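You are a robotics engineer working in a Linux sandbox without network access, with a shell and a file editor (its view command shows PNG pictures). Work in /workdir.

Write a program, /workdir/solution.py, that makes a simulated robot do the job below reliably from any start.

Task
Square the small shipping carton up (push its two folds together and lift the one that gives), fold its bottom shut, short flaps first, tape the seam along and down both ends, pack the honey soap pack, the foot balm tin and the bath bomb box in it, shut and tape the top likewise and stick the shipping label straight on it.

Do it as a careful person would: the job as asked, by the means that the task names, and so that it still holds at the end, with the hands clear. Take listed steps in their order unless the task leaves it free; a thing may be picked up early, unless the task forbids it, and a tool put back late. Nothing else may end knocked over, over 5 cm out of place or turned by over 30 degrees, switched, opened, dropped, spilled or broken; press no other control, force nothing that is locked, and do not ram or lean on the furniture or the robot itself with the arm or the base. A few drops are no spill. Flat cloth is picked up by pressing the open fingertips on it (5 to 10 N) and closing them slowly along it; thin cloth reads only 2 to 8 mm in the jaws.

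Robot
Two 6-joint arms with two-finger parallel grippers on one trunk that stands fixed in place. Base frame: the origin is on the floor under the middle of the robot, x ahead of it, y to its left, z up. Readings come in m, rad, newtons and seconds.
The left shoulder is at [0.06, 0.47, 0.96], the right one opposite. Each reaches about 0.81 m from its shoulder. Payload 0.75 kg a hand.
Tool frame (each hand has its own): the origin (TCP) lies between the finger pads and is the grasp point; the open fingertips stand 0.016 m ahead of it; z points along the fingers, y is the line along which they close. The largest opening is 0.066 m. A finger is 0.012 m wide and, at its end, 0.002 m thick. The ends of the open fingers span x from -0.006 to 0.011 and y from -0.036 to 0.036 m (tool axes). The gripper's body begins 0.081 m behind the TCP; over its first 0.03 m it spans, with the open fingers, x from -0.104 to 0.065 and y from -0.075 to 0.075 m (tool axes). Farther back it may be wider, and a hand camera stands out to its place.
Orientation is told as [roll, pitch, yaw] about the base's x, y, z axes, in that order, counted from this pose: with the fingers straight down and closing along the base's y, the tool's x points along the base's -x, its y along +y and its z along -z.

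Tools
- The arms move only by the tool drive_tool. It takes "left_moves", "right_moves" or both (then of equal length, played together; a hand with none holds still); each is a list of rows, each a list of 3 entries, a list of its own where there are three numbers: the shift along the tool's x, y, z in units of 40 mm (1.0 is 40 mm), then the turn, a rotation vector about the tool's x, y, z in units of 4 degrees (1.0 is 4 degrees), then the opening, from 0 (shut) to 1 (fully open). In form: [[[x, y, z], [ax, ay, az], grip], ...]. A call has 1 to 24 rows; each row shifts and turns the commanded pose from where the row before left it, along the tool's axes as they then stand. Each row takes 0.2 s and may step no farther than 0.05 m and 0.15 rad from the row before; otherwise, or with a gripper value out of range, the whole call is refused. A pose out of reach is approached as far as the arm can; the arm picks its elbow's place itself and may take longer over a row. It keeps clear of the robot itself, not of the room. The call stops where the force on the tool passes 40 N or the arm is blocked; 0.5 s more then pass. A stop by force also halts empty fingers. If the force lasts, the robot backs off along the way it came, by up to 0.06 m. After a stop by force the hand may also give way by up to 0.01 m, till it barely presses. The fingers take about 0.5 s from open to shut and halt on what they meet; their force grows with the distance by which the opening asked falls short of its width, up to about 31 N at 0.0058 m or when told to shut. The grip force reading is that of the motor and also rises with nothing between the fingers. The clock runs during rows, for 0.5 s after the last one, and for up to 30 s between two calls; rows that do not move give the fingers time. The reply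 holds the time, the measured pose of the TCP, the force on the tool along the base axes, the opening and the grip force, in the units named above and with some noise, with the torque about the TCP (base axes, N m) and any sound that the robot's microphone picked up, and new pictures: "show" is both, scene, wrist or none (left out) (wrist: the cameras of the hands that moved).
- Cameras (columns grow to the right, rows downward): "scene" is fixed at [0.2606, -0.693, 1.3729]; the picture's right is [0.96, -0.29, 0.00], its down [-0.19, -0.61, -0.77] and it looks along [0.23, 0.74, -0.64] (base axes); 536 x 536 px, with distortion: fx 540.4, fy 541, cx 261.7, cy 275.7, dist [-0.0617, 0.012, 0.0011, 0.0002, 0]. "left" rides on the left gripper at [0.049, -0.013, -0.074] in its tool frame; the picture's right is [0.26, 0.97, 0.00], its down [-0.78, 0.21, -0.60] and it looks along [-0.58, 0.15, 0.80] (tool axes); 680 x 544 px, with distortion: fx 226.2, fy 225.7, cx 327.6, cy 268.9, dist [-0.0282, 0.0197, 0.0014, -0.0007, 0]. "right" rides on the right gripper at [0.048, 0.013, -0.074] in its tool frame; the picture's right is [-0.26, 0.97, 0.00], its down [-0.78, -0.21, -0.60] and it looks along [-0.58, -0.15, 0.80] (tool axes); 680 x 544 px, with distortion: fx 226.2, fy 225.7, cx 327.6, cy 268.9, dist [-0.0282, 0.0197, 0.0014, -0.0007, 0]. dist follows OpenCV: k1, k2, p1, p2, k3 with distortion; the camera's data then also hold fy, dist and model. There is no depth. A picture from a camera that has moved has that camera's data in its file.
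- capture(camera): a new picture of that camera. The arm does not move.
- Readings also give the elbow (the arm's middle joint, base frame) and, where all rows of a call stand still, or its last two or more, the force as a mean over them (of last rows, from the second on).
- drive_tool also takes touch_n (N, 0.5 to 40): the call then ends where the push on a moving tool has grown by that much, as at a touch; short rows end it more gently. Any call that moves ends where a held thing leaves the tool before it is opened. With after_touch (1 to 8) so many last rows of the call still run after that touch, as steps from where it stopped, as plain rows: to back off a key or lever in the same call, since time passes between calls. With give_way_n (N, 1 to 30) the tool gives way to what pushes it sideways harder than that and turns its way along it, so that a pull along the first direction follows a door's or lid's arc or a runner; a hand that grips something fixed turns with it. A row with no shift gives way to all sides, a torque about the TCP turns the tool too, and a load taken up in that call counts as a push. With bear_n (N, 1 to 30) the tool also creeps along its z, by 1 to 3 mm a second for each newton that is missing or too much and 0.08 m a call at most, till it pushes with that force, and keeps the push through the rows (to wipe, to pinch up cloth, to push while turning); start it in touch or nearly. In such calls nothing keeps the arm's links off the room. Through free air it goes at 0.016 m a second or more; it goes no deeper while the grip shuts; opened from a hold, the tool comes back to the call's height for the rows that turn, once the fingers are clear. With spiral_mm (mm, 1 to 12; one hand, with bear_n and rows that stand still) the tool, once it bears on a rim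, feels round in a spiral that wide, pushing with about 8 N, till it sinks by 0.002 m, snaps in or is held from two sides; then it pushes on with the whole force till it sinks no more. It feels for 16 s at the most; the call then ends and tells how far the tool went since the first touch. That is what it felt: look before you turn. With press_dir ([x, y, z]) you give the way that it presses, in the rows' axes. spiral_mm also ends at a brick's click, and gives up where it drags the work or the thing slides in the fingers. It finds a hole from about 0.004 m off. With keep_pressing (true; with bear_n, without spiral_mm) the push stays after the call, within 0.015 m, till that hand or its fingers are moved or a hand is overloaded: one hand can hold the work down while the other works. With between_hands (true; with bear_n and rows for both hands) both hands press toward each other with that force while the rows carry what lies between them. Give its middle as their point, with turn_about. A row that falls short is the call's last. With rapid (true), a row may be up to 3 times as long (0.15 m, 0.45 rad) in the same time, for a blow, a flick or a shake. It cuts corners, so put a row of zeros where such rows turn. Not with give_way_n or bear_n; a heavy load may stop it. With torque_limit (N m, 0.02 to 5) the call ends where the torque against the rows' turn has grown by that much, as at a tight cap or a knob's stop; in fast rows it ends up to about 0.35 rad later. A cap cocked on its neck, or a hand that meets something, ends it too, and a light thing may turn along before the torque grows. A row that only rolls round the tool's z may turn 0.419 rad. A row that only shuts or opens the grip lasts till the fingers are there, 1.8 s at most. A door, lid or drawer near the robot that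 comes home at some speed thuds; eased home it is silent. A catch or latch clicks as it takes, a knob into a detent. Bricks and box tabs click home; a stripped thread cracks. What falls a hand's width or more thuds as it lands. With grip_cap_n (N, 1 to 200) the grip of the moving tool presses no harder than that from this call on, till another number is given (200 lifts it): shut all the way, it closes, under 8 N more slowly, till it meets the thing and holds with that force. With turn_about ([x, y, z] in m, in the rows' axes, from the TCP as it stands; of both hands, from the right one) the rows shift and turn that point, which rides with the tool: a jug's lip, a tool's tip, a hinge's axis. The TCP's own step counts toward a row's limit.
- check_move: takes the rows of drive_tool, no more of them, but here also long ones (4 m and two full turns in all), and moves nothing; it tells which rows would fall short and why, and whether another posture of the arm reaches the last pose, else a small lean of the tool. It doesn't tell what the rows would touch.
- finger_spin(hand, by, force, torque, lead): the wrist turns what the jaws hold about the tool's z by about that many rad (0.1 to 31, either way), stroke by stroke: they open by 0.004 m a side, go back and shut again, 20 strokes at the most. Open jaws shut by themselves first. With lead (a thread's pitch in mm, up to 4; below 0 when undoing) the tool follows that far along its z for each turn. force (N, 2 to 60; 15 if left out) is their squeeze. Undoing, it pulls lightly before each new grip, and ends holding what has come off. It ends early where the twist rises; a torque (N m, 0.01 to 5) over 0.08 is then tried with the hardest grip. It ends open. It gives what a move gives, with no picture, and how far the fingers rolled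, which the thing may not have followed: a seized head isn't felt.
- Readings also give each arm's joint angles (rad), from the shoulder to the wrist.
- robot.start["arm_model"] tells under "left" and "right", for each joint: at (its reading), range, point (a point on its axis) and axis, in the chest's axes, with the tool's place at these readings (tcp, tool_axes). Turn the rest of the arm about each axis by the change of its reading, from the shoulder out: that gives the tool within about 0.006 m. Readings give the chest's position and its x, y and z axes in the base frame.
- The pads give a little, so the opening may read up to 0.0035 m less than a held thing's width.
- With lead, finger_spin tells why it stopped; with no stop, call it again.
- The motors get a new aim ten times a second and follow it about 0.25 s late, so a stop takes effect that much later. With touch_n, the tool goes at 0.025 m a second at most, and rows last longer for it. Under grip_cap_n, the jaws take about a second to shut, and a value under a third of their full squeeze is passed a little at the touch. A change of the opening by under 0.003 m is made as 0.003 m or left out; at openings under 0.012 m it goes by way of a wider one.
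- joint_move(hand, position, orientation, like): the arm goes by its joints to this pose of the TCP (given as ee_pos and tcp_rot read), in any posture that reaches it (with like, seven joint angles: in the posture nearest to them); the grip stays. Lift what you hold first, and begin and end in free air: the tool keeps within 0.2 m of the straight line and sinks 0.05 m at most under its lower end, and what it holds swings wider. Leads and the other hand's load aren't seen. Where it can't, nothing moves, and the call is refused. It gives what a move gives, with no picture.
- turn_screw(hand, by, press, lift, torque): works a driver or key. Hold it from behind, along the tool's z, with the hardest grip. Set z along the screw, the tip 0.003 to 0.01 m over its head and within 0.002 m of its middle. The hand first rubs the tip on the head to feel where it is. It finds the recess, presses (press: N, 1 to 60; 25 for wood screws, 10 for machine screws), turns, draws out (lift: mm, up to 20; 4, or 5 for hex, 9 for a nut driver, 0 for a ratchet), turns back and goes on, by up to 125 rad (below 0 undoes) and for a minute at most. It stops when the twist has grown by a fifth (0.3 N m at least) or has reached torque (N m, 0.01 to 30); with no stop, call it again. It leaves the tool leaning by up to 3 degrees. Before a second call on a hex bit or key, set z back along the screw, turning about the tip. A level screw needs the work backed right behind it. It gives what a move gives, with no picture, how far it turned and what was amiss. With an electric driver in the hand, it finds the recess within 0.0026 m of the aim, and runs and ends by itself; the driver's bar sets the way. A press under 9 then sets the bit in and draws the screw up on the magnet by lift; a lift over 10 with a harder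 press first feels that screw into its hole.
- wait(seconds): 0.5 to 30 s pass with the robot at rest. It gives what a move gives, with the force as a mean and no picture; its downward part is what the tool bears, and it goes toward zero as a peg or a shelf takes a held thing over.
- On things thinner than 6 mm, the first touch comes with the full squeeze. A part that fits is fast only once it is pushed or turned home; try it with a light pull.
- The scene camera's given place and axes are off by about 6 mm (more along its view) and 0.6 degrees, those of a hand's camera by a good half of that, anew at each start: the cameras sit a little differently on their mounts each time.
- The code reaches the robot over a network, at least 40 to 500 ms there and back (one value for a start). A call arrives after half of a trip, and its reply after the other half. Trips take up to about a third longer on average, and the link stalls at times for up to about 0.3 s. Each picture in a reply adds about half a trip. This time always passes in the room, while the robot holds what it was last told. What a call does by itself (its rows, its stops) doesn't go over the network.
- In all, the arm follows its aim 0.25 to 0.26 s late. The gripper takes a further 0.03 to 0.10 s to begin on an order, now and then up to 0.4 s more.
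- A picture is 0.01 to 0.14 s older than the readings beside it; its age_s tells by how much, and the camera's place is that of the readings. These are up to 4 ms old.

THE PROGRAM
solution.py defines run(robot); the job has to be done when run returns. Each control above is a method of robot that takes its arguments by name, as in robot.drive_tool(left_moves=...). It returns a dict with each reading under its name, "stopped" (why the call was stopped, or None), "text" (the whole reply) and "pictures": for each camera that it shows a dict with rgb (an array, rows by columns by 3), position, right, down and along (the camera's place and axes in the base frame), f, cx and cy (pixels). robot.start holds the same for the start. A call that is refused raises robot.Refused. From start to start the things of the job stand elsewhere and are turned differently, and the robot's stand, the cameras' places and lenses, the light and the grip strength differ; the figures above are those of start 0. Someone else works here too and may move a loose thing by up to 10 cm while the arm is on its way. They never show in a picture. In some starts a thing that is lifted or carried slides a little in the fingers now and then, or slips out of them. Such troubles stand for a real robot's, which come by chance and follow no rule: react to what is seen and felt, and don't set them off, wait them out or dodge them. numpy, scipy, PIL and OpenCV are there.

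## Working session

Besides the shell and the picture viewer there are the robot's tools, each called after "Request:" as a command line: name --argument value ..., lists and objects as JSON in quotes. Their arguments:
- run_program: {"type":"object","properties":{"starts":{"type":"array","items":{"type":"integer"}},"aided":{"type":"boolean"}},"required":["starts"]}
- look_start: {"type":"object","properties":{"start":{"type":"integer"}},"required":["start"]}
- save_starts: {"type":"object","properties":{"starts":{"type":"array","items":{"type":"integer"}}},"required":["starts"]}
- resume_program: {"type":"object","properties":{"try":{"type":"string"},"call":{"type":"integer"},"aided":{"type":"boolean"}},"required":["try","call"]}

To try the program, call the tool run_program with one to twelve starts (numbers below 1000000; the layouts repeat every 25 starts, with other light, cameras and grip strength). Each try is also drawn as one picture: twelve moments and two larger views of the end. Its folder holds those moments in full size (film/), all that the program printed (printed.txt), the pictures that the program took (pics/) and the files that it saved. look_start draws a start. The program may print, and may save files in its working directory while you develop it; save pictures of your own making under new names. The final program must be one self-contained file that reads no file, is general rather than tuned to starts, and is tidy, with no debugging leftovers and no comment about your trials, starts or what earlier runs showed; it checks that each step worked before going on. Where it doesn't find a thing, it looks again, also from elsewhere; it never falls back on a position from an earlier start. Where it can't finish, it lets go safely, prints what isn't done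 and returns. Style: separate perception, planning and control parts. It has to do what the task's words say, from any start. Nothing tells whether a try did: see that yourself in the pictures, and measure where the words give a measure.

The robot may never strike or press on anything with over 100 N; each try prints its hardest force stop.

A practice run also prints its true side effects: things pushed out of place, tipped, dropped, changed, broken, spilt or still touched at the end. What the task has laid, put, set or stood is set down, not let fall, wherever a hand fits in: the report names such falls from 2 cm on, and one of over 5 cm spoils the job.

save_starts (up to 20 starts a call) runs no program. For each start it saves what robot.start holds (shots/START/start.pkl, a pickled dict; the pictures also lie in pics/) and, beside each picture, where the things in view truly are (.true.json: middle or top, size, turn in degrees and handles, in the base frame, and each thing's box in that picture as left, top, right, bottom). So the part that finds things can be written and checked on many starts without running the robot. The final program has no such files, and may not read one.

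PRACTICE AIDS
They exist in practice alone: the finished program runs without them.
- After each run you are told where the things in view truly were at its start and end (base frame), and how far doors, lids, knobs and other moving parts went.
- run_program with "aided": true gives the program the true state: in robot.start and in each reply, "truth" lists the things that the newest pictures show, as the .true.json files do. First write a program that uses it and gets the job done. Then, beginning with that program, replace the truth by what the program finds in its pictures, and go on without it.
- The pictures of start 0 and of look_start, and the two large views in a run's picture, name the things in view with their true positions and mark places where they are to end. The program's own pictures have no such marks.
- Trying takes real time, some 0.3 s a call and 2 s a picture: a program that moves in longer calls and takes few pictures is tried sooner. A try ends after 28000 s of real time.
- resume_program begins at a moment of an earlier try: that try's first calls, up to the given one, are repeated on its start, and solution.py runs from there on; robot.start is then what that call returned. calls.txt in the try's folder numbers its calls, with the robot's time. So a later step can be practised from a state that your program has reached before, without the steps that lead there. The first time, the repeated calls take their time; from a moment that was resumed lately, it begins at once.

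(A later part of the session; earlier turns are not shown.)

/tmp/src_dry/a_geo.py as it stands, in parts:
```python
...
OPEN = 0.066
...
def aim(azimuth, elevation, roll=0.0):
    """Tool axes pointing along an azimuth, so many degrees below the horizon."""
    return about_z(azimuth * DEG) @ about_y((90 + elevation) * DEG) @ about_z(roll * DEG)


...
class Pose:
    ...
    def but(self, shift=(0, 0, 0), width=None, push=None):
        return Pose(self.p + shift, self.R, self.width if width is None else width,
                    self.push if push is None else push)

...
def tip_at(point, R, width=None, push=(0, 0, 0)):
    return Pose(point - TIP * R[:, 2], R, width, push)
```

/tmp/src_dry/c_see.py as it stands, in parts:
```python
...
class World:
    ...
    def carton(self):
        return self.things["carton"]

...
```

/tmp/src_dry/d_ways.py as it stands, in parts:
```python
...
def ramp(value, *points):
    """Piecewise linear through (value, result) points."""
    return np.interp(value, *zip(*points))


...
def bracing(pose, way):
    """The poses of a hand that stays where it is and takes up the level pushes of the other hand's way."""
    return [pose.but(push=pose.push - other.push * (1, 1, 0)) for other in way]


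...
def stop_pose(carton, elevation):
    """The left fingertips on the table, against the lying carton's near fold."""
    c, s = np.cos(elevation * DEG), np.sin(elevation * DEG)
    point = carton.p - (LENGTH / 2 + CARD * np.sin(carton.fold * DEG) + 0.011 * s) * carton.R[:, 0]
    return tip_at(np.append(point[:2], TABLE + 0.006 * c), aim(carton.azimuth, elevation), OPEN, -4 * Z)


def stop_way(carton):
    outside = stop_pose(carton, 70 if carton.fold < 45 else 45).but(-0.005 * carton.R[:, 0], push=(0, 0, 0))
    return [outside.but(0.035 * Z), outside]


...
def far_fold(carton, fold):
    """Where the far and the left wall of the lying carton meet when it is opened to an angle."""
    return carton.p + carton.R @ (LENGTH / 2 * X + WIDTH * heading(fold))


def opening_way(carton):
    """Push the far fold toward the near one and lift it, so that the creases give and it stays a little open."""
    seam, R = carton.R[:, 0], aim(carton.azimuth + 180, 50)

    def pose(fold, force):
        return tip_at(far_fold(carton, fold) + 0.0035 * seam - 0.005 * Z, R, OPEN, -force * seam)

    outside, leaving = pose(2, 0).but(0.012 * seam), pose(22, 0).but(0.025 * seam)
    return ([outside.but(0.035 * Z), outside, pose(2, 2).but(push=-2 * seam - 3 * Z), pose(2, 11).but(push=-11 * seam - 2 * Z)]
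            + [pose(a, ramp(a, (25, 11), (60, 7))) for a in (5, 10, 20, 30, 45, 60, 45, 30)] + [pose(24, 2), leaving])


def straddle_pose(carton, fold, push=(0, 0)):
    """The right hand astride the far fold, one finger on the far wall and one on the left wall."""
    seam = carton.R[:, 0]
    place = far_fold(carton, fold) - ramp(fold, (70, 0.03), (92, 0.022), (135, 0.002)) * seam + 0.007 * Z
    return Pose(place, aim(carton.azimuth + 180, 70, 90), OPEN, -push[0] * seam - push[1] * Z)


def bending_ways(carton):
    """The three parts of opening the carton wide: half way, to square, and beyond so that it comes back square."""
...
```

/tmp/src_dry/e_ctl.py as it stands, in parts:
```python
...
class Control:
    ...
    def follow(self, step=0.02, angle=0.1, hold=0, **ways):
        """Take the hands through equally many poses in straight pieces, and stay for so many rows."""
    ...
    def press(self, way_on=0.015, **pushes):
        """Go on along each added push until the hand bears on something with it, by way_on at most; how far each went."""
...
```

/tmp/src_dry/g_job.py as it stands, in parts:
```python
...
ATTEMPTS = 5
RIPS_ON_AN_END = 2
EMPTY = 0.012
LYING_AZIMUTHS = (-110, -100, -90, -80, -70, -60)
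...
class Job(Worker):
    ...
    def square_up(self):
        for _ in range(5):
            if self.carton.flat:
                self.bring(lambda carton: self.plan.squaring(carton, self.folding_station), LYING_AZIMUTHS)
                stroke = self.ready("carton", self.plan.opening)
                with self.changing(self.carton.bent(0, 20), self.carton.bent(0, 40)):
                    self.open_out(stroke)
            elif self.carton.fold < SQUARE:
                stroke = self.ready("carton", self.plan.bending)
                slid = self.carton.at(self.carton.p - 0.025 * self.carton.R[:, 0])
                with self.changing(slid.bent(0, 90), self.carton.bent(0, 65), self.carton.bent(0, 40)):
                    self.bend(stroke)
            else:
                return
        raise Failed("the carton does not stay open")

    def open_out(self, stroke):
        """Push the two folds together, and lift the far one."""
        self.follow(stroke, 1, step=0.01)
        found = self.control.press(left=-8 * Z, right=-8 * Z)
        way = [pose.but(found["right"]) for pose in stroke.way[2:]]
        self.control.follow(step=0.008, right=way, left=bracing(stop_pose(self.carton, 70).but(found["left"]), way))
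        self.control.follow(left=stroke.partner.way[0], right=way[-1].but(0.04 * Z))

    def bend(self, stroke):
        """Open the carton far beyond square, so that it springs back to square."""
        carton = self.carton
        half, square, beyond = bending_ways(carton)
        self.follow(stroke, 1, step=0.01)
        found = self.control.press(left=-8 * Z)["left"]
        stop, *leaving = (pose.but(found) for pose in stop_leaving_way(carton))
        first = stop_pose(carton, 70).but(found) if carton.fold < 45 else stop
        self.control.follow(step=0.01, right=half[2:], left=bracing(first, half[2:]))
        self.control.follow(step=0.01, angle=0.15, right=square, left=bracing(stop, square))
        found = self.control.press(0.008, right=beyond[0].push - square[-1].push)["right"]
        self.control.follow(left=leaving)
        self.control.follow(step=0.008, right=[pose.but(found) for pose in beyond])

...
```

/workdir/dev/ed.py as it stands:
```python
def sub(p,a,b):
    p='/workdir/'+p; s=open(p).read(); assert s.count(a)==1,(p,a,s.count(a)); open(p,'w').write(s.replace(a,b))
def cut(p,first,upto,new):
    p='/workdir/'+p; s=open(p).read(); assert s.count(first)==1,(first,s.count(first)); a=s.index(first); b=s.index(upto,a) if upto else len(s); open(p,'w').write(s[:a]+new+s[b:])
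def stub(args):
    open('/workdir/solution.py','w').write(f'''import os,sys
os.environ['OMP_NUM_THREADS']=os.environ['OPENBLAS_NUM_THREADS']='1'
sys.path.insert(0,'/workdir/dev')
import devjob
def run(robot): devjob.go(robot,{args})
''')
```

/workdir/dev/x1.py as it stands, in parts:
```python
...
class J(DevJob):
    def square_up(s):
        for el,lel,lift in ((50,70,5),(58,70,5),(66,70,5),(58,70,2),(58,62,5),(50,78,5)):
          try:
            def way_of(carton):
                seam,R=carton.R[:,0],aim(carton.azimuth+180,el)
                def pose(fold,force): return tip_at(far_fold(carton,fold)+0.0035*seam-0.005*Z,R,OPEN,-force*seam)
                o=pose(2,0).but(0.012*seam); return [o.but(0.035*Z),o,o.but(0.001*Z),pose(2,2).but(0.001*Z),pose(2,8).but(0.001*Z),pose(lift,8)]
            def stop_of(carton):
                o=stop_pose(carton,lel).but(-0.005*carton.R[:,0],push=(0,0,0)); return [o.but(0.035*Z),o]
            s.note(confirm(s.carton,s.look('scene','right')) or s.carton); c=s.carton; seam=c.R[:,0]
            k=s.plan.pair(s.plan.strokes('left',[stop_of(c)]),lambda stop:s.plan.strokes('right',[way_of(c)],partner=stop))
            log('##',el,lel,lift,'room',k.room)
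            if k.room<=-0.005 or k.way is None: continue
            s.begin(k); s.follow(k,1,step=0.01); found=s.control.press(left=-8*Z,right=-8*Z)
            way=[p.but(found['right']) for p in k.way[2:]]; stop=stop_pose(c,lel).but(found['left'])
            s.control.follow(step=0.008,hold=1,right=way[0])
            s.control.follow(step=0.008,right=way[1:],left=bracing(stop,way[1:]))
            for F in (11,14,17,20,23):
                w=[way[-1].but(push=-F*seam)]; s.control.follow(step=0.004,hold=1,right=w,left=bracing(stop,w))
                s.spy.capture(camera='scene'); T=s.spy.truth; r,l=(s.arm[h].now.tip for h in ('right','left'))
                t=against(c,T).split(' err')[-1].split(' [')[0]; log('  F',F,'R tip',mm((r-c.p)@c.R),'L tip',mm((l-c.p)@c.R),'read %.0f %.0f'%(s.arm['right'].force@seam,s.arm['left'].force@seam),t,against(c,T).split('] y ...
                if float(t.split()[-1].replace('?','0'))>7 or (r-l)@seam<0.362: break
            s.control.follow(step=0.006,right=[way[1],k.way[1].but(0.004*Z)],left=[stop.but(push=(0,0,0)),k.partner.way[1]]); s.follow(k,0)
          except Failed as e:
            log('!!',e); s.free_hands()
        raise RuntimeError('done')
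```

```bash
cd /workdir && cut -c1-230 runs/075_start5/log.txt | grep -v "^    square_up\|^    press" | head -90
```

```text
restored /workdir/runs/074_start5/state.pkl 280 2
== 2 square the carton up #280 t508 cpu1
## 50 70 5 room 0.012
  F 11 R tip [258 7 2] L tip [-113 -3 8] read 6 -7 [5 1 -1]~3 true fold 2.0  -103.0 tilt 0
  F 14 R tip [258 7 2] L tip [-112 -3 9] read 6 -10 [5 2 -1]~3 true fold 2.0  -103.0 tilt 0
  F 17 R tip [258 7 3] L tip [-111 -3 10] read 8 -12 [6 2 -1]~3 true fold 2.0  -102.0 tilt 0
  F 20 R tip [258 8 2] L tip [-111 -3 10] read 16 -18 [6 3 -1]~3 true fold 2.0  -102.0 tilt 0
  F 23 R tip [258 7 2] L tip [-111 -3 10] read 18 -19 [6 3 -1]~2 true fold 2.0  -102.0 tilt 0
## 58 70 5 room 0.012
  F 11 R tip [259 5 2] L tip [-115 -3 3] read 6 -9 [6 -2 -3]~3 true fold 2.0  -103.0 tilt 1
  F 14 R tip [259 6 2] L tip [-115 -3 3] read 9 -13 [6 -2 -4]~3 true fold 2.0  -103.0 tilt 1
  F 17 R tip [259 6 1] L tip [-115 -3 3] read 11 -16 [6 -2 -4]~5 true fold 3.9  -103.0 tilt 0
  F 20 R tip [259 6 3] L tip [-115 -4 3] read 12 -15 [6 -2 -4]~5 true fold 4.0  -103.0 tilt 0
  F 23 R tip [259 6 2] L tip [-115 -4 3] read 16 -20 [6 -2 -4]~5 true fold 4.3  -103.0 tilt 0
## 66 70 5 room 0.012
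  F 11 R tip [259 4 2] L tip [-115 -3 4] read 6 -9 [6 -2 -2]~2 true fold 2.0  -104.0 tilt 0
  F 14 R tip [259 3 1] L tip [-115 -3 4] read 6 -11 [6 -2 -2]~3 true fold 2.0  -104.0 tilt 0
  F 17 R tip [259 4 2] L tip [-115 -2 4] read 10 -15 [5 -2 -3]~4 true fold 2.8  -103.0 tilt 0
  F 20 R tip [259 4 2] L tip [-115 -2 4] read 13 -17 [6 -2 -3]~4 true fold 3.5  -103.0 tilt 0
  F 23 R tip [259 4 2] L tip [-115 -2 3] read 16 -20 [6 -1 -3]~4 true fold 3.5  -103.0 tilt 0
## 58 70 2 room 0.012
  F 11 R tip [259 -2 3] L tip [-115 -3 3] read 8 -10 [4 -2 -1]~2 true fold 2.0  -103.0 tilt 0
  F 14 R tip [259 -2 2] L tip [-115 -3 3] read 8 -13 [4 -2 -1]~2 true fold 2.0  -103.0 tilt 0
  F 17 R tip [259 -2 2] L tip [-115 -2 2] read 11 -14 [4 -2 -1]~2 true fold 2.0  -103.0 tilt 0
  F 20 R tip [259 -2 2] L tip [-115 -2 3] read 14 -17 [4 -2 -1]~2 true fold 2.0  -103.0 tilt 1
  F 23 R tip [259 -2 2] L tip [-115 -2 3] read 16 -21 [4 -2 -1]~2 true fold 2.0  -103.0 tilt 1
## 58 62 5 room 0.012
  F 11 R tip [259 6 2] L tip [-113 -2 9] read 5 -9 [5 1 -0]~2 true fold 2.0  -104.0 tilt 0
  F 14 R tip [259 6 1] L tip [-112 -1 8] read 9 -12 [5 2 -0]~2 true fold 2.0  -103.0 tilt 0
  F 17 R tip [258 6 2] L tip [-106 4 9] read 9 -12 [5 1 -0]~2 true fold 2.0  -103.0 tilt 0
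  F 20 R tip [258 6 2] L tip [-105 4 9] read 12 -15 [5 1 -0]~2 true fold 2.0  -103.0 tilt 0
  F 23 R tip [258 7 2] L tip [-104 3 9] read 12 -16 [6 2 -0]~2 true fold 2.0  -103.0 tilt 0
## 50 78 5 room 0.010145061812583168
  F 11 R tip [259 7 1] L tip [-109 -4 10] read 6 -9 [6 5 -1]~2 true fold 2.0  -103.0 tilt 1
  F 14 R tip [260 7 2] L tip [-109 -4 10] read 6 -10 [6 5 -1]~2 true fold 2.0  -104.0 tilt 1
  F 17 R tip [260 7 2] L tip [-109 -4 11] read 11 -16 [6 5 -1]~2 true fold 2.0  -104.0 tilt 1
  F 20 R tip [259 8 1] L tip [-108 -4 12] read 12 -15 [7 6 -1]~2 true fold 2.0  -103.0 tilt 1
  F 23 R tip [260 8 2] L tip [-107 -4 12] read 15 -19 [7 7 -1]~2 true fold 2.0  -103.0 tilt 1
Traceback (most recent call last):
  File "/workdir/dev/devjob.py", line 137, in go
    step(); break
    ~~~~^^
  File "/workdir/dev/x1.py", line 29, in square_up
    raise RuntimeError('done')
RuntimeError: done
```

```bash
cd /workdir && PYTHONPATH=dev python3 - <<'EOF'
from ed import *
sub('dev/x1.py','((50,70,5),(58,70,5),(66,70,5),(58,70,2),(58,62,5),(50,78,5))','[(e,l,6) for l in (70,76,82) for e in (54,58,62,66,72)]')
sub('dev/x1.py','for F in (11,14,17,20,23):','for F in (8,11,14,17,20):')
sub('dev/x1.py',">7 or",">3 or")
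EOF
cat dev/x1.py | sed -n 20,28p
```

```text
            s.control.follow(step=0.008,right=way[1:],left=bracing(stop,way[1:]))
            for F in (8,11,14,17,20):
                w=[way[-1].but(push=-F*seam)]; s.control.follow(step=0.004,hold=1,right=w,left=bracing(stop,w))
                s.spy.capture(camera='scene'); T=s.spy.truth; r,l=(s.arm[h].now.tip for h in ('right','left'))
                t=against(c,T).split(' err')[-1].split(' [')[0]; log('  F',F,'R tip',mm((r-c.p)@c.R),'L tip',mm((l-c.p)@c.R),'read %.0f %.0f'%(s.arm['right'].force@seam,s.arm['left'].force@seam),t,against(c,T).split('] yaw')[-1])
                if float(t.split()[-1].replace('?','0'))>3 or (r-l)@seam<0.362: break
            s.control.follow(step=0.006,right=[way[1],k.way[1].but(0.004*Z)],left=[stop.but(push=(0,0,0)),k.partner.way[1]]); s.follow(k,0)
          except Failed as e:
            log('!!',e); s.free_hands()
```

Request:
resume_program --try "072_start5" --call 280 --aided true

```text
start 5: the program ran to its end; ended at 788 s after 239 calls; force stops 2, the hardest at 47 N; side effects: none; picture: runs/076_start5/film.png
truly, at the start (base frame, m): small shipping carton middle [0.416, -0.253, 0.742], turned -110.0 degrees; honey soap pack middle [0.484, -0.078, 0.754], turned -1.0 degrees; small shipping carton inside top [0.374, -0.238, 0.818], turned -110.0 degrees; foot balm tin middle [0.418, 0.122, 0.756], turned -98.0 degrees; bath bomb box middle [0.357, -0.032, 0.761], turned 17.0 degrees; shipping label middle [0.572, 0.047, 0.815], turned -107.0 degrees; small shipping carton back top flap middle [0.449, -0.424, 0.751], turned to 0.0 degrees (shut 90.0, open 0.0); small shipping carton back wall middle [0.365, -0.394, 0.751], turned to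 178.0 degrees (shut 90.0, open 0.0); small shipping carton front top flap middle [0.5, -0.283, 0.742], turned to 0.0 degrees (shut 90.0, open 0.0); small shipping carton left top flap middle [0.508, -0.249, 0.748], turned to 0.0 degrees (shut 90.0, open 0.0); small shipping carton left wall middle [0.428, -0.22, 0.748], turned to 2.0 degrees (shut 90.0, open 0.0); small shipping carton back bottom flap middle [0.281, -0.364, 0.751], turned to 0.0 degrees (shut 90.0, open 0.0); small shipping carton left bottom flap middle [0.348, -0.191, 0.748], turned to 0.0 degrees (shut 90.0, open 0.0); label feeder middle [0.597, 0.04, 0.777], turned -107.0 degrees; small shipping carton front bottom flap middle [0.332, -0.223, 0.742], turned to 0.0 degrees (shut 90.0, open 0.0); leaflet middle [0.758, -0.426, 0.873], turned -97.0 degrees
truly, at the end (base frame, m): small shipping carton middle [0.326, -0.226, 0.742], turned -98.0 degrees; honey soap pack middle [0.389, 0.325, 0.754], turned 157.0 degrees; small shipping carton inside top [0.281, -0.22, 0.818], turned -98.0 degrees; foot balm tin middle [0.492, 0.349, 0.756], turned -86.0 degrees; bath bomb box middle [0.593, 0.347, 0.761], turned -13.0 degrees; shipping label middle [0.572, 0.047, 0.815], turned -107.0 degrees; small shipping carton right wall middle [0.299, -0.41, 0.744], turned to 2.0 degrees (shut 90.0, open 0.0); small shipping carton back wall middle [0.304, -0.375, 0.751], turned to 178.0 degrees (shut 90.0, open 0.0); small shipping carton right bottom flap middle [0.215, -0.397, 0.745], turned to 0.3 degrees (shut 90.0, open 0.0); small shipping carton back bottom flap middle [0.216, -0.362, 0.751], turned to 0.1 degrees (shut 90.0, open 0.0); small shipping carton right top flap middle [0.383, -0.422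, 0.744], turned to 0.1 degrees (shut 90.0, open 0.0); small shipping carton back top flap middle [0.392, -0.388, 0.751], turned to 0.0 degrees (shut 90.0, open 0.0); small shipping carton left wall middle [0.331, -0.192, 0.748], turned to 2.0 degrees (shut 90.0, open 0.0); small shipping carton left top flap middle [0.415, -0.204, 0.748], turned to 0.2 degrees (shut 90.0, open 0.0); small shipping carton left bottom flap middle [0.246, -0.18, 0.748], turned to 0.0 degrees (shut 90.0, open 0.0); small shipping carton front top flap middle [0.413, -0.239, 0.742], turned to 0.2 degrees (shut 90.0, open 0.0)
truly, parts that move: small shipping carton back top flap turns from 90 (shut) to 0 (open) degrees: 0 at the start, 0 to 0 on the way, 0 at the end; small shipping carton back wall turns from 90 (shut) to 0 (open) degrees: 178 at the start, 174.7 to 178 on the way, 178 at the end; small shipping carton front top flap turns from 90 (shut) to 0 (open) degrees: 0 at the start, 0 to 0.2 on the way, 0.2 at the end; small shipping carton left top flap turns from 90 (shut) to 0 (open) degrees: 0 at the start, 0 to 0.3 on the way, 0.2 at the end; small shipping carton left wall turns from 90 (shut) to 0 (open) degrees: 2 at the start, 2 to 5.3 on the way, 2 at the end; small shipping carton back bottom flap turns from 90 (shut) to 0 (open) degrees: 0 at the start, 0 to 0.1 on the way, 0.1 at the end; small shipping carton left bottom flap turns from 90 (shut) to 0 (open) degrees: 0 at the start, 0 to 0 on the way, 0 at the end; small shipping carton front bottom flap turns from 90 (shut) to 0 (open) degrees: 0 at the start, 0 to 0.1 on the way, 0.1 at the end
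crash at square the carton up
```

```bash
cd /workdir; cut -c1-230 runs/076_start5/log.txt | grep -v "^    square_up\|^    press\|^    free\|confirm" | awk '/^##/{if(l)print l; printf "%s :: ", $0; l=""; next} /^  F/{l=$0; next} {print}' END{print l} 2>/dev/null || cut -c1-230 runs/076_start5/log.txt | grep -v "^    square_up\|^    press\|^    free\|confirm" | awk '/^##/{if(l)print l; printf "%s :: ", $0; l=""; next} /^  F/{l=$0; next} {print} END{print l}'
```

```text
restored /workdir/runs/075_start5/state.pkl 280 2
== 2 square the carton up #280 t508 cpu1
## 54 70 6 room 0.012 ::   F 17 R tip [261 7 4] L tip [-114 -4 7] read 11 -14 [7 -0 -5]~6 true fold 4.7  -104.0 tilt 0
## 58 70 6 room 0.012 ::   F 20 R tip [260 9 1] L tip [-114 -3 6] read 13 -15 [5 -1 -5]~6 true fold 5.3  -104.0 tilt 0
## 62 70 6 room 0.012 ::   F 17 R tip [260 8 1] L tip [-114 -2 4] read 10 -15 [6 -1 -4]~5 true fold 4.7  -104.0 tilt 0
## 66 70 6 room 0.012 ::   F 17 R tip [261 6 5] L tip [-113 -3 7] read 10 -14 [6 -1 -3]~4 true fold 4.0  -105.0 tilt 0
## 72 70 6 room 0.012 ::   F 17 R tip [260 7 -1] L tip [-114 -2 6] read 11 -17 [4 -1 -4]~5 true fold 4.6  -105.0 tilt 0
## 54 76 6 room 0.008856291956651097 ::   F 17 R tip [252 11 7] L tip [-76 -3 45] read 1 -3 [21 21 -3]~23 true fold 2.0  -97.0 tilt 0
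## 58 76 6 room 0.008856291956651097 ::       STOP stopped in row 3 (right hand): the force on the tool passed its limit at 44 N (the reading #439 left[380 -51 757] F[-1 2 0] right[261 -447 765] F[-2 -2 10]
!! a move was stopped: stopped in row 3 (right hand): the force on the tool passed its limit at 44 N (the readings are from after the stop); the commanded pose is now the measured one
    let_go:181 #441 L[384 -55 761] lag[-2 2 -5] a0.7 w65.9 F[0 0 -2]
    let_go:181 #443 R[276 -453 765] lag[-1 0 -1] a0.2 w65.9 F[-1 -0 0]
## 62 76 6 room 0.008856291956651097 ::       STOP stopped in row 4 (right hand): the force on the tool passed its limit at 47 N (the reading #456 left[380 -51 757] F[-2 2 1] right[261 -447 765] F[2 0 6]
!! a move was stopped: stopped in row 4 (right hand): the force on the tool passed its limit at 47 N (the readings are from after the stop); the commanded pose is now the measured one
    let_go:181 #458 L[383 -56 763] lag[-3 3 -7] a1.3 w65.9 F[2 -4 -1]
    let_go:181 #460 R[274 -454 767] lag[-1 2 -3] a0.8 w65.9 F[-0 -1 -1]
## 66 76 6 room 0.008856291956651097 ::   F 11 R tip [257 15 3] L tip [-85 -3 31] read 1 0 [10 31 -3]~21 true fold 2.0  -98.0 tilt 0
## 72 76 6 room 0.008856291956651097 ::   F 14 R tip [253 16 1] L tip [-82 -3 35] read 1 0 [9 29 -3]~21 true fold 2.0  -99.0 tilt 0
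## 54 82 6 room -0.014488007470045606 :: ## 58 82 6 room -0.014488007470045606 :: ## 62 82 6 room -0.014488007470045606 :: ## 66 82 6 room -0.014488007470045606 :: ## 72 82 6 room -0.014488007470045606 :: Traceback (most recent call last):
    step(); break
    ~~~~^^
    raise RuntimeError('done')
RuntimeError: done

  File "/workdir/dev/x1.py", line 29, in square_up
```

```bash
cd /workdir && PYTHONPATH=dev python3 - <<'EOF'
from ed import *
cut('src/d_ways.py','def opening_way(carton):','def straddle_pose','''def opening_way(carton, most=0.0):
    """Push the far fold toward the near one and lift it, so that the creases give and it stays a little open."""
    seam, R = carton.R[:, 0], aim(carton.azimuth + 180, 60)

    def pose(fold, force):
        return tip_at(far_fold(carton, fold) + 0.0035 * seam - 0.004 * Z, R, OPEN, -force * seam)

    outside, leaving = pose(2, 0).but(0.012 * seam), pose(22, 0).but(0.025 * seam)
    return ([outside.but(0.035 * Z), outside.but(0.004 * Z), outside.but(0.001 * Z), pose(2, 2)]
            + [pose(a, ramp(a, (7, most), (20, 11), (60, 7))) for a in (2, 4, 7, 12, 20, 30, 45, 60, 45, 30)]
            + [pose(24, 2), leaving])


''')
sub('src/d_ways.py','''    return [outside.but(0.035 * Z), outside]
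''','''    return [outside.but(0.035 * Z), outside.but(0.004 * Z)]
''')
cut('src/g_job.py','    def open_out(self, stroke):','    def bend(self','''    def open_out(self, stroke, force):
        """Push the two folds together, and lift the far one."""
        self.follow(stroke, 1, step=0.01)
        found = self.control.press(left=-8 * Z, right=-8 * Z)
        way = opening_way(self.carton, force)
        way = [pose.but(found["right"] + 0.004 * Z) for pose in way[2:]]
        stop = stop_pose(self.carton, 70).but(found["left"] + 0.004 * Z)
        self.control.follow(hold=1, right=way[0], left=stop.but(-0.005 * self.carton.R[:, 0]))
        self.control.follow(step=0.008, right=way[1:], left=bracing(stop, way[1:]))
        self.control.follow(left=stroke.partner.way[0], right=way[-1].but(0.04 * Z))

''')
EOF
grep -n "def tip_at" -A8 src/a_geo.py; grep -n "def but" -B3 -A22 src/a_geo.py; grep -h -B1 -A8 "open_out\|opening" runs/072_start2/log.txt | cut -c1-200 | head -30
```

```text
170:def tip_at(point, R, width=None, push=(0, 0, 0)):
171-    return Pose(point - TIP * R[:, 2], R, width, push)
138-        self.p, self.R = np.array(p, float), np.array(R, float)
139-        self.width, self.push = width, np.array(push, float)
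140-
141:    def but(self, shift=(0, 0, 0), width=None, push=None):
142-        return Pose(self.p + shift, self.R, self.width if width is None else width,
143-                    self.push if push is None else push)
144-
145-    def back(self, distance):
146-        return self.but(-distance * self.R[:, 2])
147-
148-    def turned(self, centre, vector, shift=(0, 0, 0)):
149-        Q = turn(vector)
150-        return Pose(centre + shift + Q @ (self.p - centre), Q @ self.R, self.width, Q @ self.push)
151-
152-    def carried(self, start, end):
153-        """The pose after something that it rides on has gone from one place and axes to another."""
154-        Q = end.R @ start.R.T
155-        return Pose(end.p + Q @ (self.p - start.p), Q @ self.R, self.width, Q @ self.push)
156-
157-    def toward(self, other, f):
158-        R = self.R @ turn(turn_vector(self.R.T @ other.R) * f)
159-        width = self.width if other.width is None else self.width + (other.width - self.width) * f
160-        return Pose(self.p + (other.p - self.p) * f, R, width, self.push + (other.push - self.push) * f)
161-
162-    @property
163-    def tip(self):
  confirm #225 t391 carton [384 -232 747] az-99.8 [1 1 -0 -1 2] err[-1 -2 1]~1 true fold 2.0 [0 0 0 0] [0 0 0 0] yaw -100.0 tilt 0 agree 0.97 0s
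  ready for open_out #229 right room 12 
    open_out:35 #230 R[348 -440 759] lag[0 0 -0] a0.2 w65.9 F[-1 0 1] L[419 -26 758] lag[0 -3 -0] a0.5 w65.3 F[-3 6 5]
    press [0 0 -0] [0 0 -2] #232 L[419 -26 757] lag[0 -3 -0] a0.4 w65.0 F[-3 3 11] R[349 -441 757] lag[-0 1 0] a0.3 w65.9 F[-3 -0 10]
    open_out:38 #235 R[348 -442 807] lag[0 -0 1] a0.4 w65.9 F[-1 1 1] L[416 -36 756] lag[2 2 1] a0.2 w65.6 F[-2 2 6]
    open_out:39 #236 L[419 -29 792] lag[-0 -0 -0] a0.4 w65.6 F[3 -4 -1] R[348 -442 846] lag[0 -0 2] a0.7 w65.9 F[0 0 -2]
  locate #244 t428 carton [381 -223 768] az-100.3 [18 1 -1 -1 3] err[-1 -1 1]~1 true fold 18.3 [0 0 0 0] [0 0 0 0] yaw -100.0 tilt 0 agree 0.92 2s
  confirm #256 t447 carton [381 -224 768] az-100.1 [18 1 -1 -1 3] err[-1 -2 1]~1 true fold 18.3 [0 0 0 0] [0 0 0 0] yaw -100.0 tilt 0 agree 0.86 0s
  ready for bend #261 right room 12 
    bend:47 #262 R[350 -393 801] lag[1 1 0] a0.4 w65.9 F[0 1 0] L[417 -20 757] lag[0 -3 0] a0.8 w65.0 F[-4 7 6]
    press [0 0 0] #263 L[419 -22 757] lag[-2 -2 -0] a0.2 w65.9 F[-2 3 15]
    bend:51 #264 R[362 -324 869] lag[1 -2 -1] a0.6 w65.9 F[-0 -2 -1] L[419 -26 756] lag[-3 -3 1] a0.7 w65.6 F[-2 9 7]
    bend:52 #265 R[377 -232 902] lag[3 -2 0] a0.7 w65.9 F[-1 -2 7] L[418 -24 757] lag[-1 1 -1] a0.3 w65.6 F[2 2 -0]
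    press [0 0 -1] #267 R[379 -231 901] lag[0 -3 0] a0.3 w66.2 F[2 -2 15]
```

```bash
cd /workdir && PYTHONPATH=dev python3 - <<'EOF'
from ed import *
sub('src/d_ways.py','''    return [outside.but(0.035 * Z), outside.but(0.004 * Z)]
''','''    return [outside.but(0.035 * Z), outside]
''')
cut('src/d_ways.py','def opening_way(carton, most=0.0):','def straddle_pose','''def opening_way(carton, most=0.0):
    """Push the far fold toward the near one and lift it, so that the creases give and it stays a little open.

    The fingertips' leading corners meet the fold between its two layers, where the push has most leverage.
    """
    seam, R = carton.R[:, 0], aim(carton.azimuth + 180, 60)

    def pose(fold, force):
        return tip_at(far_fold(carton, fold) + 0.0035 * seam - 0.004 * Z, R, OPEN, -force * seam)

    outside, leaving = pose(2, 0).but(0.012 * seam), pose(22, 0).but(0.025 * seam)
    return ([outside.but(0.035 * Z), outside.but(-0.001 * Z), outside, pose(2, 2)]
            + [pose(a, ramp(a, (7, most), (20, 11), (60, 7))) for a in (2, 4, 7, 12, 20, 30, 45, 60, 45, 30)]
            + [pose(24, 2), leaving])


''')
cut('src/g_job.py','    def open_out(self, stroke, force):','    def bend(self','''    def open_out(self, stroke, force):
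        """Push the two folds together, and lift the far one."""
        self.follow(stroke, 1, step=0.006)
        found = self.control.press(left=-8 * Z, right=-8 * Z)
        _, _, outside, *way = (pose.but(found["right"]) for pose in opening_way(self.carton, force))
        self.control.follow(step=0.008, hold=1, right=outside)
        self.control.follow(step=0.008, right=way, left=bracing(stop_pose(self.carton, 70).but(found["left"]), way))
        self.control.follow(left=stroke.partner.way[0], right=way[-1].but(0.04 * Z))

''')
sub('src/g_job.py','''        for _ in range(5):
            if self.carton.flat:''','''        for force in OPENING_FORCES:
            if self.carton.flat:''')
sub('src/g_job.py','self.open_out(stroke)','self.open_out(stroke, force)')
sub('src/g_job.py','''RIPS_ON_AN_END = 2
''','''OPENING_FORCES = (19, 22, 25, 17, 25)
RIPS_ON_AN_END = 2
''')
sub('src/g_job.py','''        half, square, beyond = bending_ways(carton)
        self.follow(stroke, 1, step=0.01)''','''        half, square, beyond = bending_ways(carton)
        self.follow(stroke, 1, step=0.006)''')
stub("stop=3,tries=1,trace=['open_out']")
EOF
cat solution.py
```

```text
import os,sys
os.environ['OMP_NUM_THREADS']=os.environ['OPENBLAS_NUM_THREADS']='1'
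sys.path.insert(0,'/workdir/dev')
import devjob
def run(robot): devjob.go(robot,stop=3,tries=1,trace=['open_out'])
```

Request:
resume_program --try "072_start5" --call 280 --aided true

```text
start 5: the program ran to its end; ended at 990 s after 397 calls; force stops 0; side effects: none; picture: runs/077_start5/film.png
truly, at the start (base frame, m): small shipping carton middle [0.416, -0.253, 0.742], turned -110.0 degrees; honey soap pack middle [0.484, -0.078, 0.754], turned -1.0 degrees; small shipping carton inside top [0.374, -0.238, 0.818], turned -110.0 degrees; foot balm tin middle [0.418, 0.122, 0.756], turned -98.0 degrees; bath bomb box middle [0.357, -0.032, 0.761], turned 17.0 degrees; shipping label middle [0.572, 0.047, 0.815], turned -107.0 degrees; small shipping carton back top flap middle [0.449, -0.424, 0.751], turned to 0.0 degrees (shut 90.0, open 0.0); small shipping carton back wall middle [0.365, -0.394, 0.751], turned to 178.0 degrees (shut 90.0, open 0.0); small shipping carton front top flap middle [0.5, -0.283, 0.742], turned to 0.0 degrees (shut 90.0, open 0.0); small shipping carton left top flap middle [0.508, -0.249, 0.748], turned to 0.0 degrees (shut 90.0, open 0.0); small shipping carton left wall middle [0.428, -0.22, 0.748], turned to 2.0 degrees (shut 90.0, open 0.0); small shipping carton back bottom flap middle [0.281, -0.364, 0.751], turned to 0.0 degrees (shut 90.0, open 0.0); small shipping carton left bottom flap middle [0.348, -0.191, 0.748], turned to 0.0 degrees (shut 90.0, open 0.0); label feeder middle [0.597, 0.04, 0.777], turned -107.0 degrees; small shipping carton front bottom flap middle [0.332, -0.223, 0.742], turned to 0.0 degrees (shut 90.0, open 0.0); leaflet middle [0.758, -0.426, 0.873], turned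 -97.0 degrees
truly, at the end (base frame, m): small shipping carton middle [0.319, -0.229, 0.742], turned -95.0 degrees; honey soap pack middle [0.389, 0.325, 0.754], turned 157.0 degrees; small shipping carton inside top [0.275, -0.225, 0.818], turned -95.0 degrees; foot balm tin middle [0.492, 0.349, 0.756], turned -86.0 degrees; bath bomb box middle [0.593, 0.347, 0.761], turned -13.0 degrees; shipping label middle [0.572, 0.047, 0.815], turned -107.0 degrees; small shipping carton left bottom flap middle [0.238, -0.187, 0.748], turned to -0.1 degrees (shut 90.0, open 0.0); small shipping carton left wall middle [0.322, -0.194, 0.748], turned to 2.0 degrees (shut 90.0, open 0.0); small shipping carton back wall middle [0.307, -0.378, 0.751], turned to 178.0 degrees (shut 90.0, open 0.0); small shipping carton front bottom flap middle [0.231, -0.222, 0.742], turned to 0.5 degrees (shut 90.0, open 0.0); small shipping carton back bottom flap middle [0.218, -0.371, 0.751], turned to 0.3 degrees (shut 90.0, open 0.0); small shipping carton left top flap middle [0.407, -0.201, 0.748], turned to -0.1 degrees (shut 90.0, open 0.0); small shipping carton back top flap middle [0.395, -0.386, 0.751], turned to 0.2 degrees (shut 90.0, open 0.0); small shipping carton front top flap middle [0.408, -0.236, 0.742], turned to 0.3 degrees (shut 90.0, open 0.0); blue tape gun middle [0.452, -0.631, 0.769], turned -1.0 degrees; label feeder middle [0.597, 0.04, 0.777], turned -107.0 degrees
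truly, parts that move: small shipping carton back top flap turns from 90 (shut) to 0 (open) degrees: 0 at the start, 0 to 0.2 on the way, 0.2 at the end; small shipping carton back wall turns from 90 (shut) to 0 (open) degrees: 178 at the start, 169.2 to 178 on the way, 178 at the end; small shipping carton front top flap turns from 90 (shut) to 0 (open) degrees: 0 at the start, 0 to 0.4 on the way, 0.3 at the end; small shipping carton left top flap turns from 90 (shut) to 0 (open) degrees: 0 at the start, -0.1 to 0.3 on the way, -0.1 at the end; small shipping carton left wall turns from 90 (shut) to 0 (open) degrees: 2 at the start, 2 to 10.8 on the way, 2 at the end; small shipping carton back bottom flap turns from 90 (shut) to 0 (open) degrees: 0 at the start, 0 to 0.7 on the way, 0.3 at the end; small shipping carton left bottom flap turns from 90 (shut) to 0 (open) degrees: 0 at the start, -0.1 to 0 on the way, -0.1 at the end; small shipping carton front bottom flap turns from 90 (shut) to 0 (open) degrees: 0 at the start, 0 to 0.5 on the way, 0.5 at the end
gave up at square the carton up
```

```bash
cd /workdir; cut -c1-200 runs/077_start5/log.txt | head -70
```

```text
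restored /workdir/runs/076_start5/state.pkl 280 2
== 2 square the carton up #280 t508 cpu1
  confirm #288 t514 carton [331 -254 745] az-103.4 [0 0 -1 -0 3] err[4 -0 -1]~3 true fold 2.0 [0 ? -0 0] [0 0 -0 0] yaw -103.0 tilt 0 agree 0.94 0s
  ready for square_up #290 right room 12 
    open_out:41 #291 R[282 -457 760] lag[1 0 -0] a0.4 w65.9 F[-1 0 2] L[380 -54 759] lag[-1 0 -2] a0.4 w65.9 F[-3 4 2]
    press [0 0 0] [0 0 0] #292 L[380 -54 757] lag[-1 -1 1] a0.3 w65.9 F[0 0 8] R[283 -458 759] lag[-0 1 1] a0.5 w65.9 F[-0 0 1]
    open_out:44 #293 R[284 -458 761] lag[-1 1 -0] a0.5 w65.9 F[1 0 -1]
      open_out.0 #294 R[286 -446 761] lag[-0 0 -0] a0.4 w65.9 F[2 -1 -2] L[378 -57 756] lag[-1 -2 1] a0.9 w65.9 F[-2 4 2]
         [4 -0 -1]~3 true fold 2.0 [? 0 -0 0] [0 0 -0 0] yaw -103.0 tilt 0
      open_out.1 #296 R[286 -444 760] lag[0 -2 0] a0.4 w65.9 F[-2 -10 -2] L[369 -65 757] lag[9 6 1] a0.6 w65.9 F[7 8 6]
         [6 0 -1]~2 true fold 2.0 [0 ? -0 0] [0 0 -0 0] yaw -104.0 tilt 0
      open_out.2 #298 R[286 -441 766] lag[-0 -4 -1] a0.1 w65.9 F[-2 -9 2] L[366 -67 757] lag[11 8 1] a0.8 w65.9 F[4 10 2]
         [9 4 -1]~2 true fold 2.0 [0 0 -0 0] [? 0 -0 0] yaw -103.0 tilt 0
      open_out.3 #300 R[283 -431 775] lag[3 -13 -1] a2.6 w65.9 F[0 -0 -1] L[312 -96 757] lag[66 37 -0] a5.8 w65.9 F[-2 -0 -0]
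         [27 29 -3]~25 true fold 2.0 [0 ? 0 ?] [0 ? 0 ?] yaw -93.0 tilt 0
      open_out.4 #302 R[282 -431 788] lag[4 -11 -1] a2.5 w65.9 F[0 -0 -2] L[326 -91 761] lag[52 32 -4] a5.0 w65.9 F[-2 3 1]
         [27 29 -3]~25 true fold 2.0 [0 ? 0 ?] [0 ? 0 ?] yaw -93.0 tilt 0
      open_out.5 #304 R[285 -427 807] lag[3 -9 0] a1.5 w65.9 F[-1 0 -1] L[342 -83 760] lag[36 24 -3] a3.7 w65.9 F[-2 1 1]
         [27 29 -3]~25 true fold 2.0 [0 ? 0 ?] [0 ? 0 ?] yaw -93.0 tilt 0
      open_out.6 #306 R[290 -419 831] lag[0 -7 -0] a1.1 w65.9 F[0 -0 -1] L[344 -81 759] lag[34 22 -2] a3.4 w65.9 F[-3 4 1]
         [27 29 -3]~25 true fold 2.0 [0 ? 0 ?] [0 ? 0 ?] yaw -93.0 tilt 0
      open_out.7 #308 R[296 -398 861] lag[-0 -5 -0] a1.0 w65.9 F[-0 0 -1] L[349 -79 757] lag[29 20 -0] a3.0 w65.9 F[-2 4 -0]
         [27 29 -3]~25 true fold 2.0 [0 ? -0 ?] [0 ? 0 ?] yaw -93.0 tilt 0
      open_out.8 #310 R[304 -367 886] lag[-1 -5 -1] a0.8 w65.9 F[0 0 -1] L[353 -76 757] lag[25 17 0] a2.7 w65.9 F[-1 2 1]
         [27 29 -3]~25 true fold 2.0 [0 ? -0 ?] [0 ? 0 ?] yaw -93.0 tilt 0
      open_out.9 #312 R[297 -396 861] lag[-1 -7 0] a1.3 w65.9 F[0 -0 -0] L[354 -76 757] lag[24 17 0] a2.5 w65.9 F[1 0 5]
         [27 29 -3]~25 true fold 2.0 [0 ? -0 ?] [0 ? 0 ?] yaw -93.0 tilt 0
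      open_out.10 #314 R[290 -418 831] lag[1 -8 -1] a1.0 w65.9 F[-0 1 0] L[350 -79 757] lag[28 20 -0] a2.6 w65.9 F[-1 2 0]
         [27 29 -3]~25 true fold 2.0 [0 ? 0 ?] [0 ? 0 ?] yaw -93.0 tilt 0
      open_out.11 #316 R[289 -433 815] lag[0 -0 1] a0.3 w65.9 F[2 -0 1] L[356 -75 756] lag[22 16 1] a2.2 w65.9 F[-2 -3 5]
         [27 29 -3]~25 true fold 2.0 [0 ? 0 ?] [0 ? 0 ?] yaw -93.0 tilt 0
      open_out.12 #318 R[282 -460 811] lag[1 1 0] a0.2 w65.9 F[-1 1 0] L[356 -75 757] lag[22 16 0] a2.1 w65.9 F[-2 -5 4]
         [27 29 -3]~25 true fold 2.0 [0 ? 0 ?] [0 ? 0 ?] yaw -93.0 tilt 0
    open_out:46 #320 L[380 -54 795] lag[-1 -0 -3] a0.2 w65.9 F[3 -3 -0] R[284 -461 850] lag[-1 2 1] a0.5 w65.9 F[-1 0 -2]
  locate #328 t558 carton [304 -299 745] az-92.7 [0 1 -1 -0 2] err[4 1 -1]~2 true fold 2.0 [0 0 -0 0] [0 0 0 0] yaw -93.0 tilt 0 agree 0.98 1s
  confirm #338 t576 carton [304 -298 745] az-93.1 [1 1 -1 -0 2] err[4 2 -1]~2 true fold 2.0 [0 0 ? 0] [0 0 ? 0] yaw -93.0 tilt 0 agree 0.95 0s
  ready for bring #341 right room 12 to [324 -301 745] -102
    drag:249 #342 R[312 -135 764] lag[1 1 1] a0.3 w0.0 F[-0 -0 1]
    press [0 0 -2] #344 R[312 -135 762] lag[1 2 0] a0.3 w0.0 F[-1 -1 12]
    drag:252 #345 R[357 -140 762] lag[-0 1 0] a0.2 w0.0 F[-5 -2 9]
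    drag:253 #346 R[360 -142 812] lag[-3 2 0] a0.2 w0.0 F[1 -0 -2]
  locate #356 t600 carton [332 -303 745] az-99.1 [0 1 -1 -0 2] err[4 -0 -2]~2 true fold 2.0 [0 0 ? 0] [0 0 ? 0] yaw -99.0 tilt 0 agree 0.98 1s
  confirm #364 t610 carton [332 -302 745] az-99.2 [0 1 -1 -0 2] err[4 1 -2]~2 true fold 2.0 [0 0 ? 0] [0 0 ? 0] yaw -99.0 tilt 0 agree 0.95 0s
  ready for bring #367 right room 12 to [330 -250 745] -99
    drag:249 #368 R[330 -303 767] lag[1 1 -2] a0.2 w0.0 F[-1 -0 6]
    press [0 0 2] #370 R[330 -303 767] lag[1 1 -0] a0.2 w0.0 F[-0 0 4]
    drag:252 #371 R[330 -252 767] lag[-0 2 -0] a0.1 w0.0 F[-1 -4 10]
    drag:253 #372 R[330 -251 816] lag[0 -2 1] a0.4 w0.0 F[-1 0 -1]
  locate #381 t632 carton [332 -251 746] az-99.1 [1 0 -1 -0 2] err[4 1 -1]~2 true fold 2.0 [0 0 ? 0] [0 0 0 0] yaw -99.0 tilt 0 agree 0.95 1s
  confirm #391 t644 carton [332 -252 745] az-99.2 [0 0 -1 -0 2] err[4 0 -1]~2 true fold 2.0 [0 0 -0 0] [0 0 0 0] yaw -99.0 tilt 0 agree 0.96 0s
  ready for square_up #395 right room 12 
    open_out:41 #396 R[298 -457 758] lag[1 -1 2] a0.3 w65.9 F[-1 0 0] L[366 -47 757] lag[-1 -1 -0] a0.2 w65.9 F[-1 2 1]
    press [0 0 -1] [0 0 -3] #398 L[367 -48 756] lag[-2 -1 -0] a0.2 w65.6 F[-0 1 7] R[298 -458 756] lag[0 1 1] a0.3 w64.8 F[-8 -3 22]
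    open_out:44 #399 R[299 -458 757] lag[-0 0 1] a0.3 w65.6 F[-1 0 0]
      open_out.0 #400 R[302 -448 757] lag[-1 2 1] a0.9 w65.9 F[1 -1 -2] L[367 -50 756] lag[-3 -4 1] a0.8 w65.6 F[-2 8 6]
         [4 0 -1]~2 true fold 2.0 [? 0 -0 0] [0 0 0 0] yaw -99.0 tilt 0
      open_out.1 #402 R[299 -441 757] lag[2 -5 1] a0.6 w65.9 F[-3 -14 0] L[359 -57 756] lag[5 4 -0] a0.4 w65.9 F[3 16 4]
         [7 -3 -1]~2 true fold 2.0 [0 ? -0 0] [0 0 0 0] yaw -99.0 tilt 0
      open_out.2 #404 R[298 -440 760] lag[2 -5 3] a0.8 w65.9 F[-2 -13 -2] L[359 -57 756] lag[5 4 -0] a0.4 w65.9 F[3 18 5]
         [7 -3 -2]~3 true fold 2.7 [0 ? -0 0] [0 0 0 0] yaw -99.0 tilt 0
      open_out.3 #406 R[300 -440 769] lag[0 -4 2] a0.5 w65.9 F[-1 -12 -2] L[359 -57 756] lag[5 4 -0] a0.4 w65.9 F[3 17 3]
         [7 -3 -6]~7 true fold 5.7 [0 ? -0 0] [0 0 0 0] yaw -99.0 tilt 0
      open_out.4 #408 R[301 -440 783] lag[0 -3 1] a0.4 w65.9 F[-1 -12 -3] L[357 -59 756] lag[7 6 0] a0.7 w65.9 F[4 14 5]
         [9 -3 -13]~14 true fold 10.8 [0 ? -1 0] [0 0 0 0] yaw -100.0 tilt 0
      open_out.5 #410 R[298 -428 803] lag[4 -9 1] a1.6 w65.9 F[0 -0 -2] L[332 -77 758] lag[32 23 -1] a3.1 w65.9 F[1 -2 -0]
         [15 8 -3]~18 true fold 2.0 [0 ? 1 ?] [0 ? 0 ?] yaw -99.0 tilt 0
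      open_out.6 #412 R[303 -417 828] lag[1 -9 -0] a1.3 w65.9 F[0 -0 -1] L[334 -74 757] lag[30 21 -1] a2.9 w65.9 F[-0 1 0]
         [15 8 -3]~18 true fold 2.0 [0 ? 1 ?] [0 ? 0 ?] yaw -99.0 tilt 0
      open_out.7 #414 R[305 -395 859] lag[2 -7 -1] a1.3 w65.9 F[1 -1 -1] L[339 -72 757] lag[25 19 -1] a2.6 w65.9 F[-1 0 1]
         [15 8 -3]~18 true fold 2.0 [0 ? 1 ?] [0 ? 0 ?] yaw -99.0 tilt 0
```

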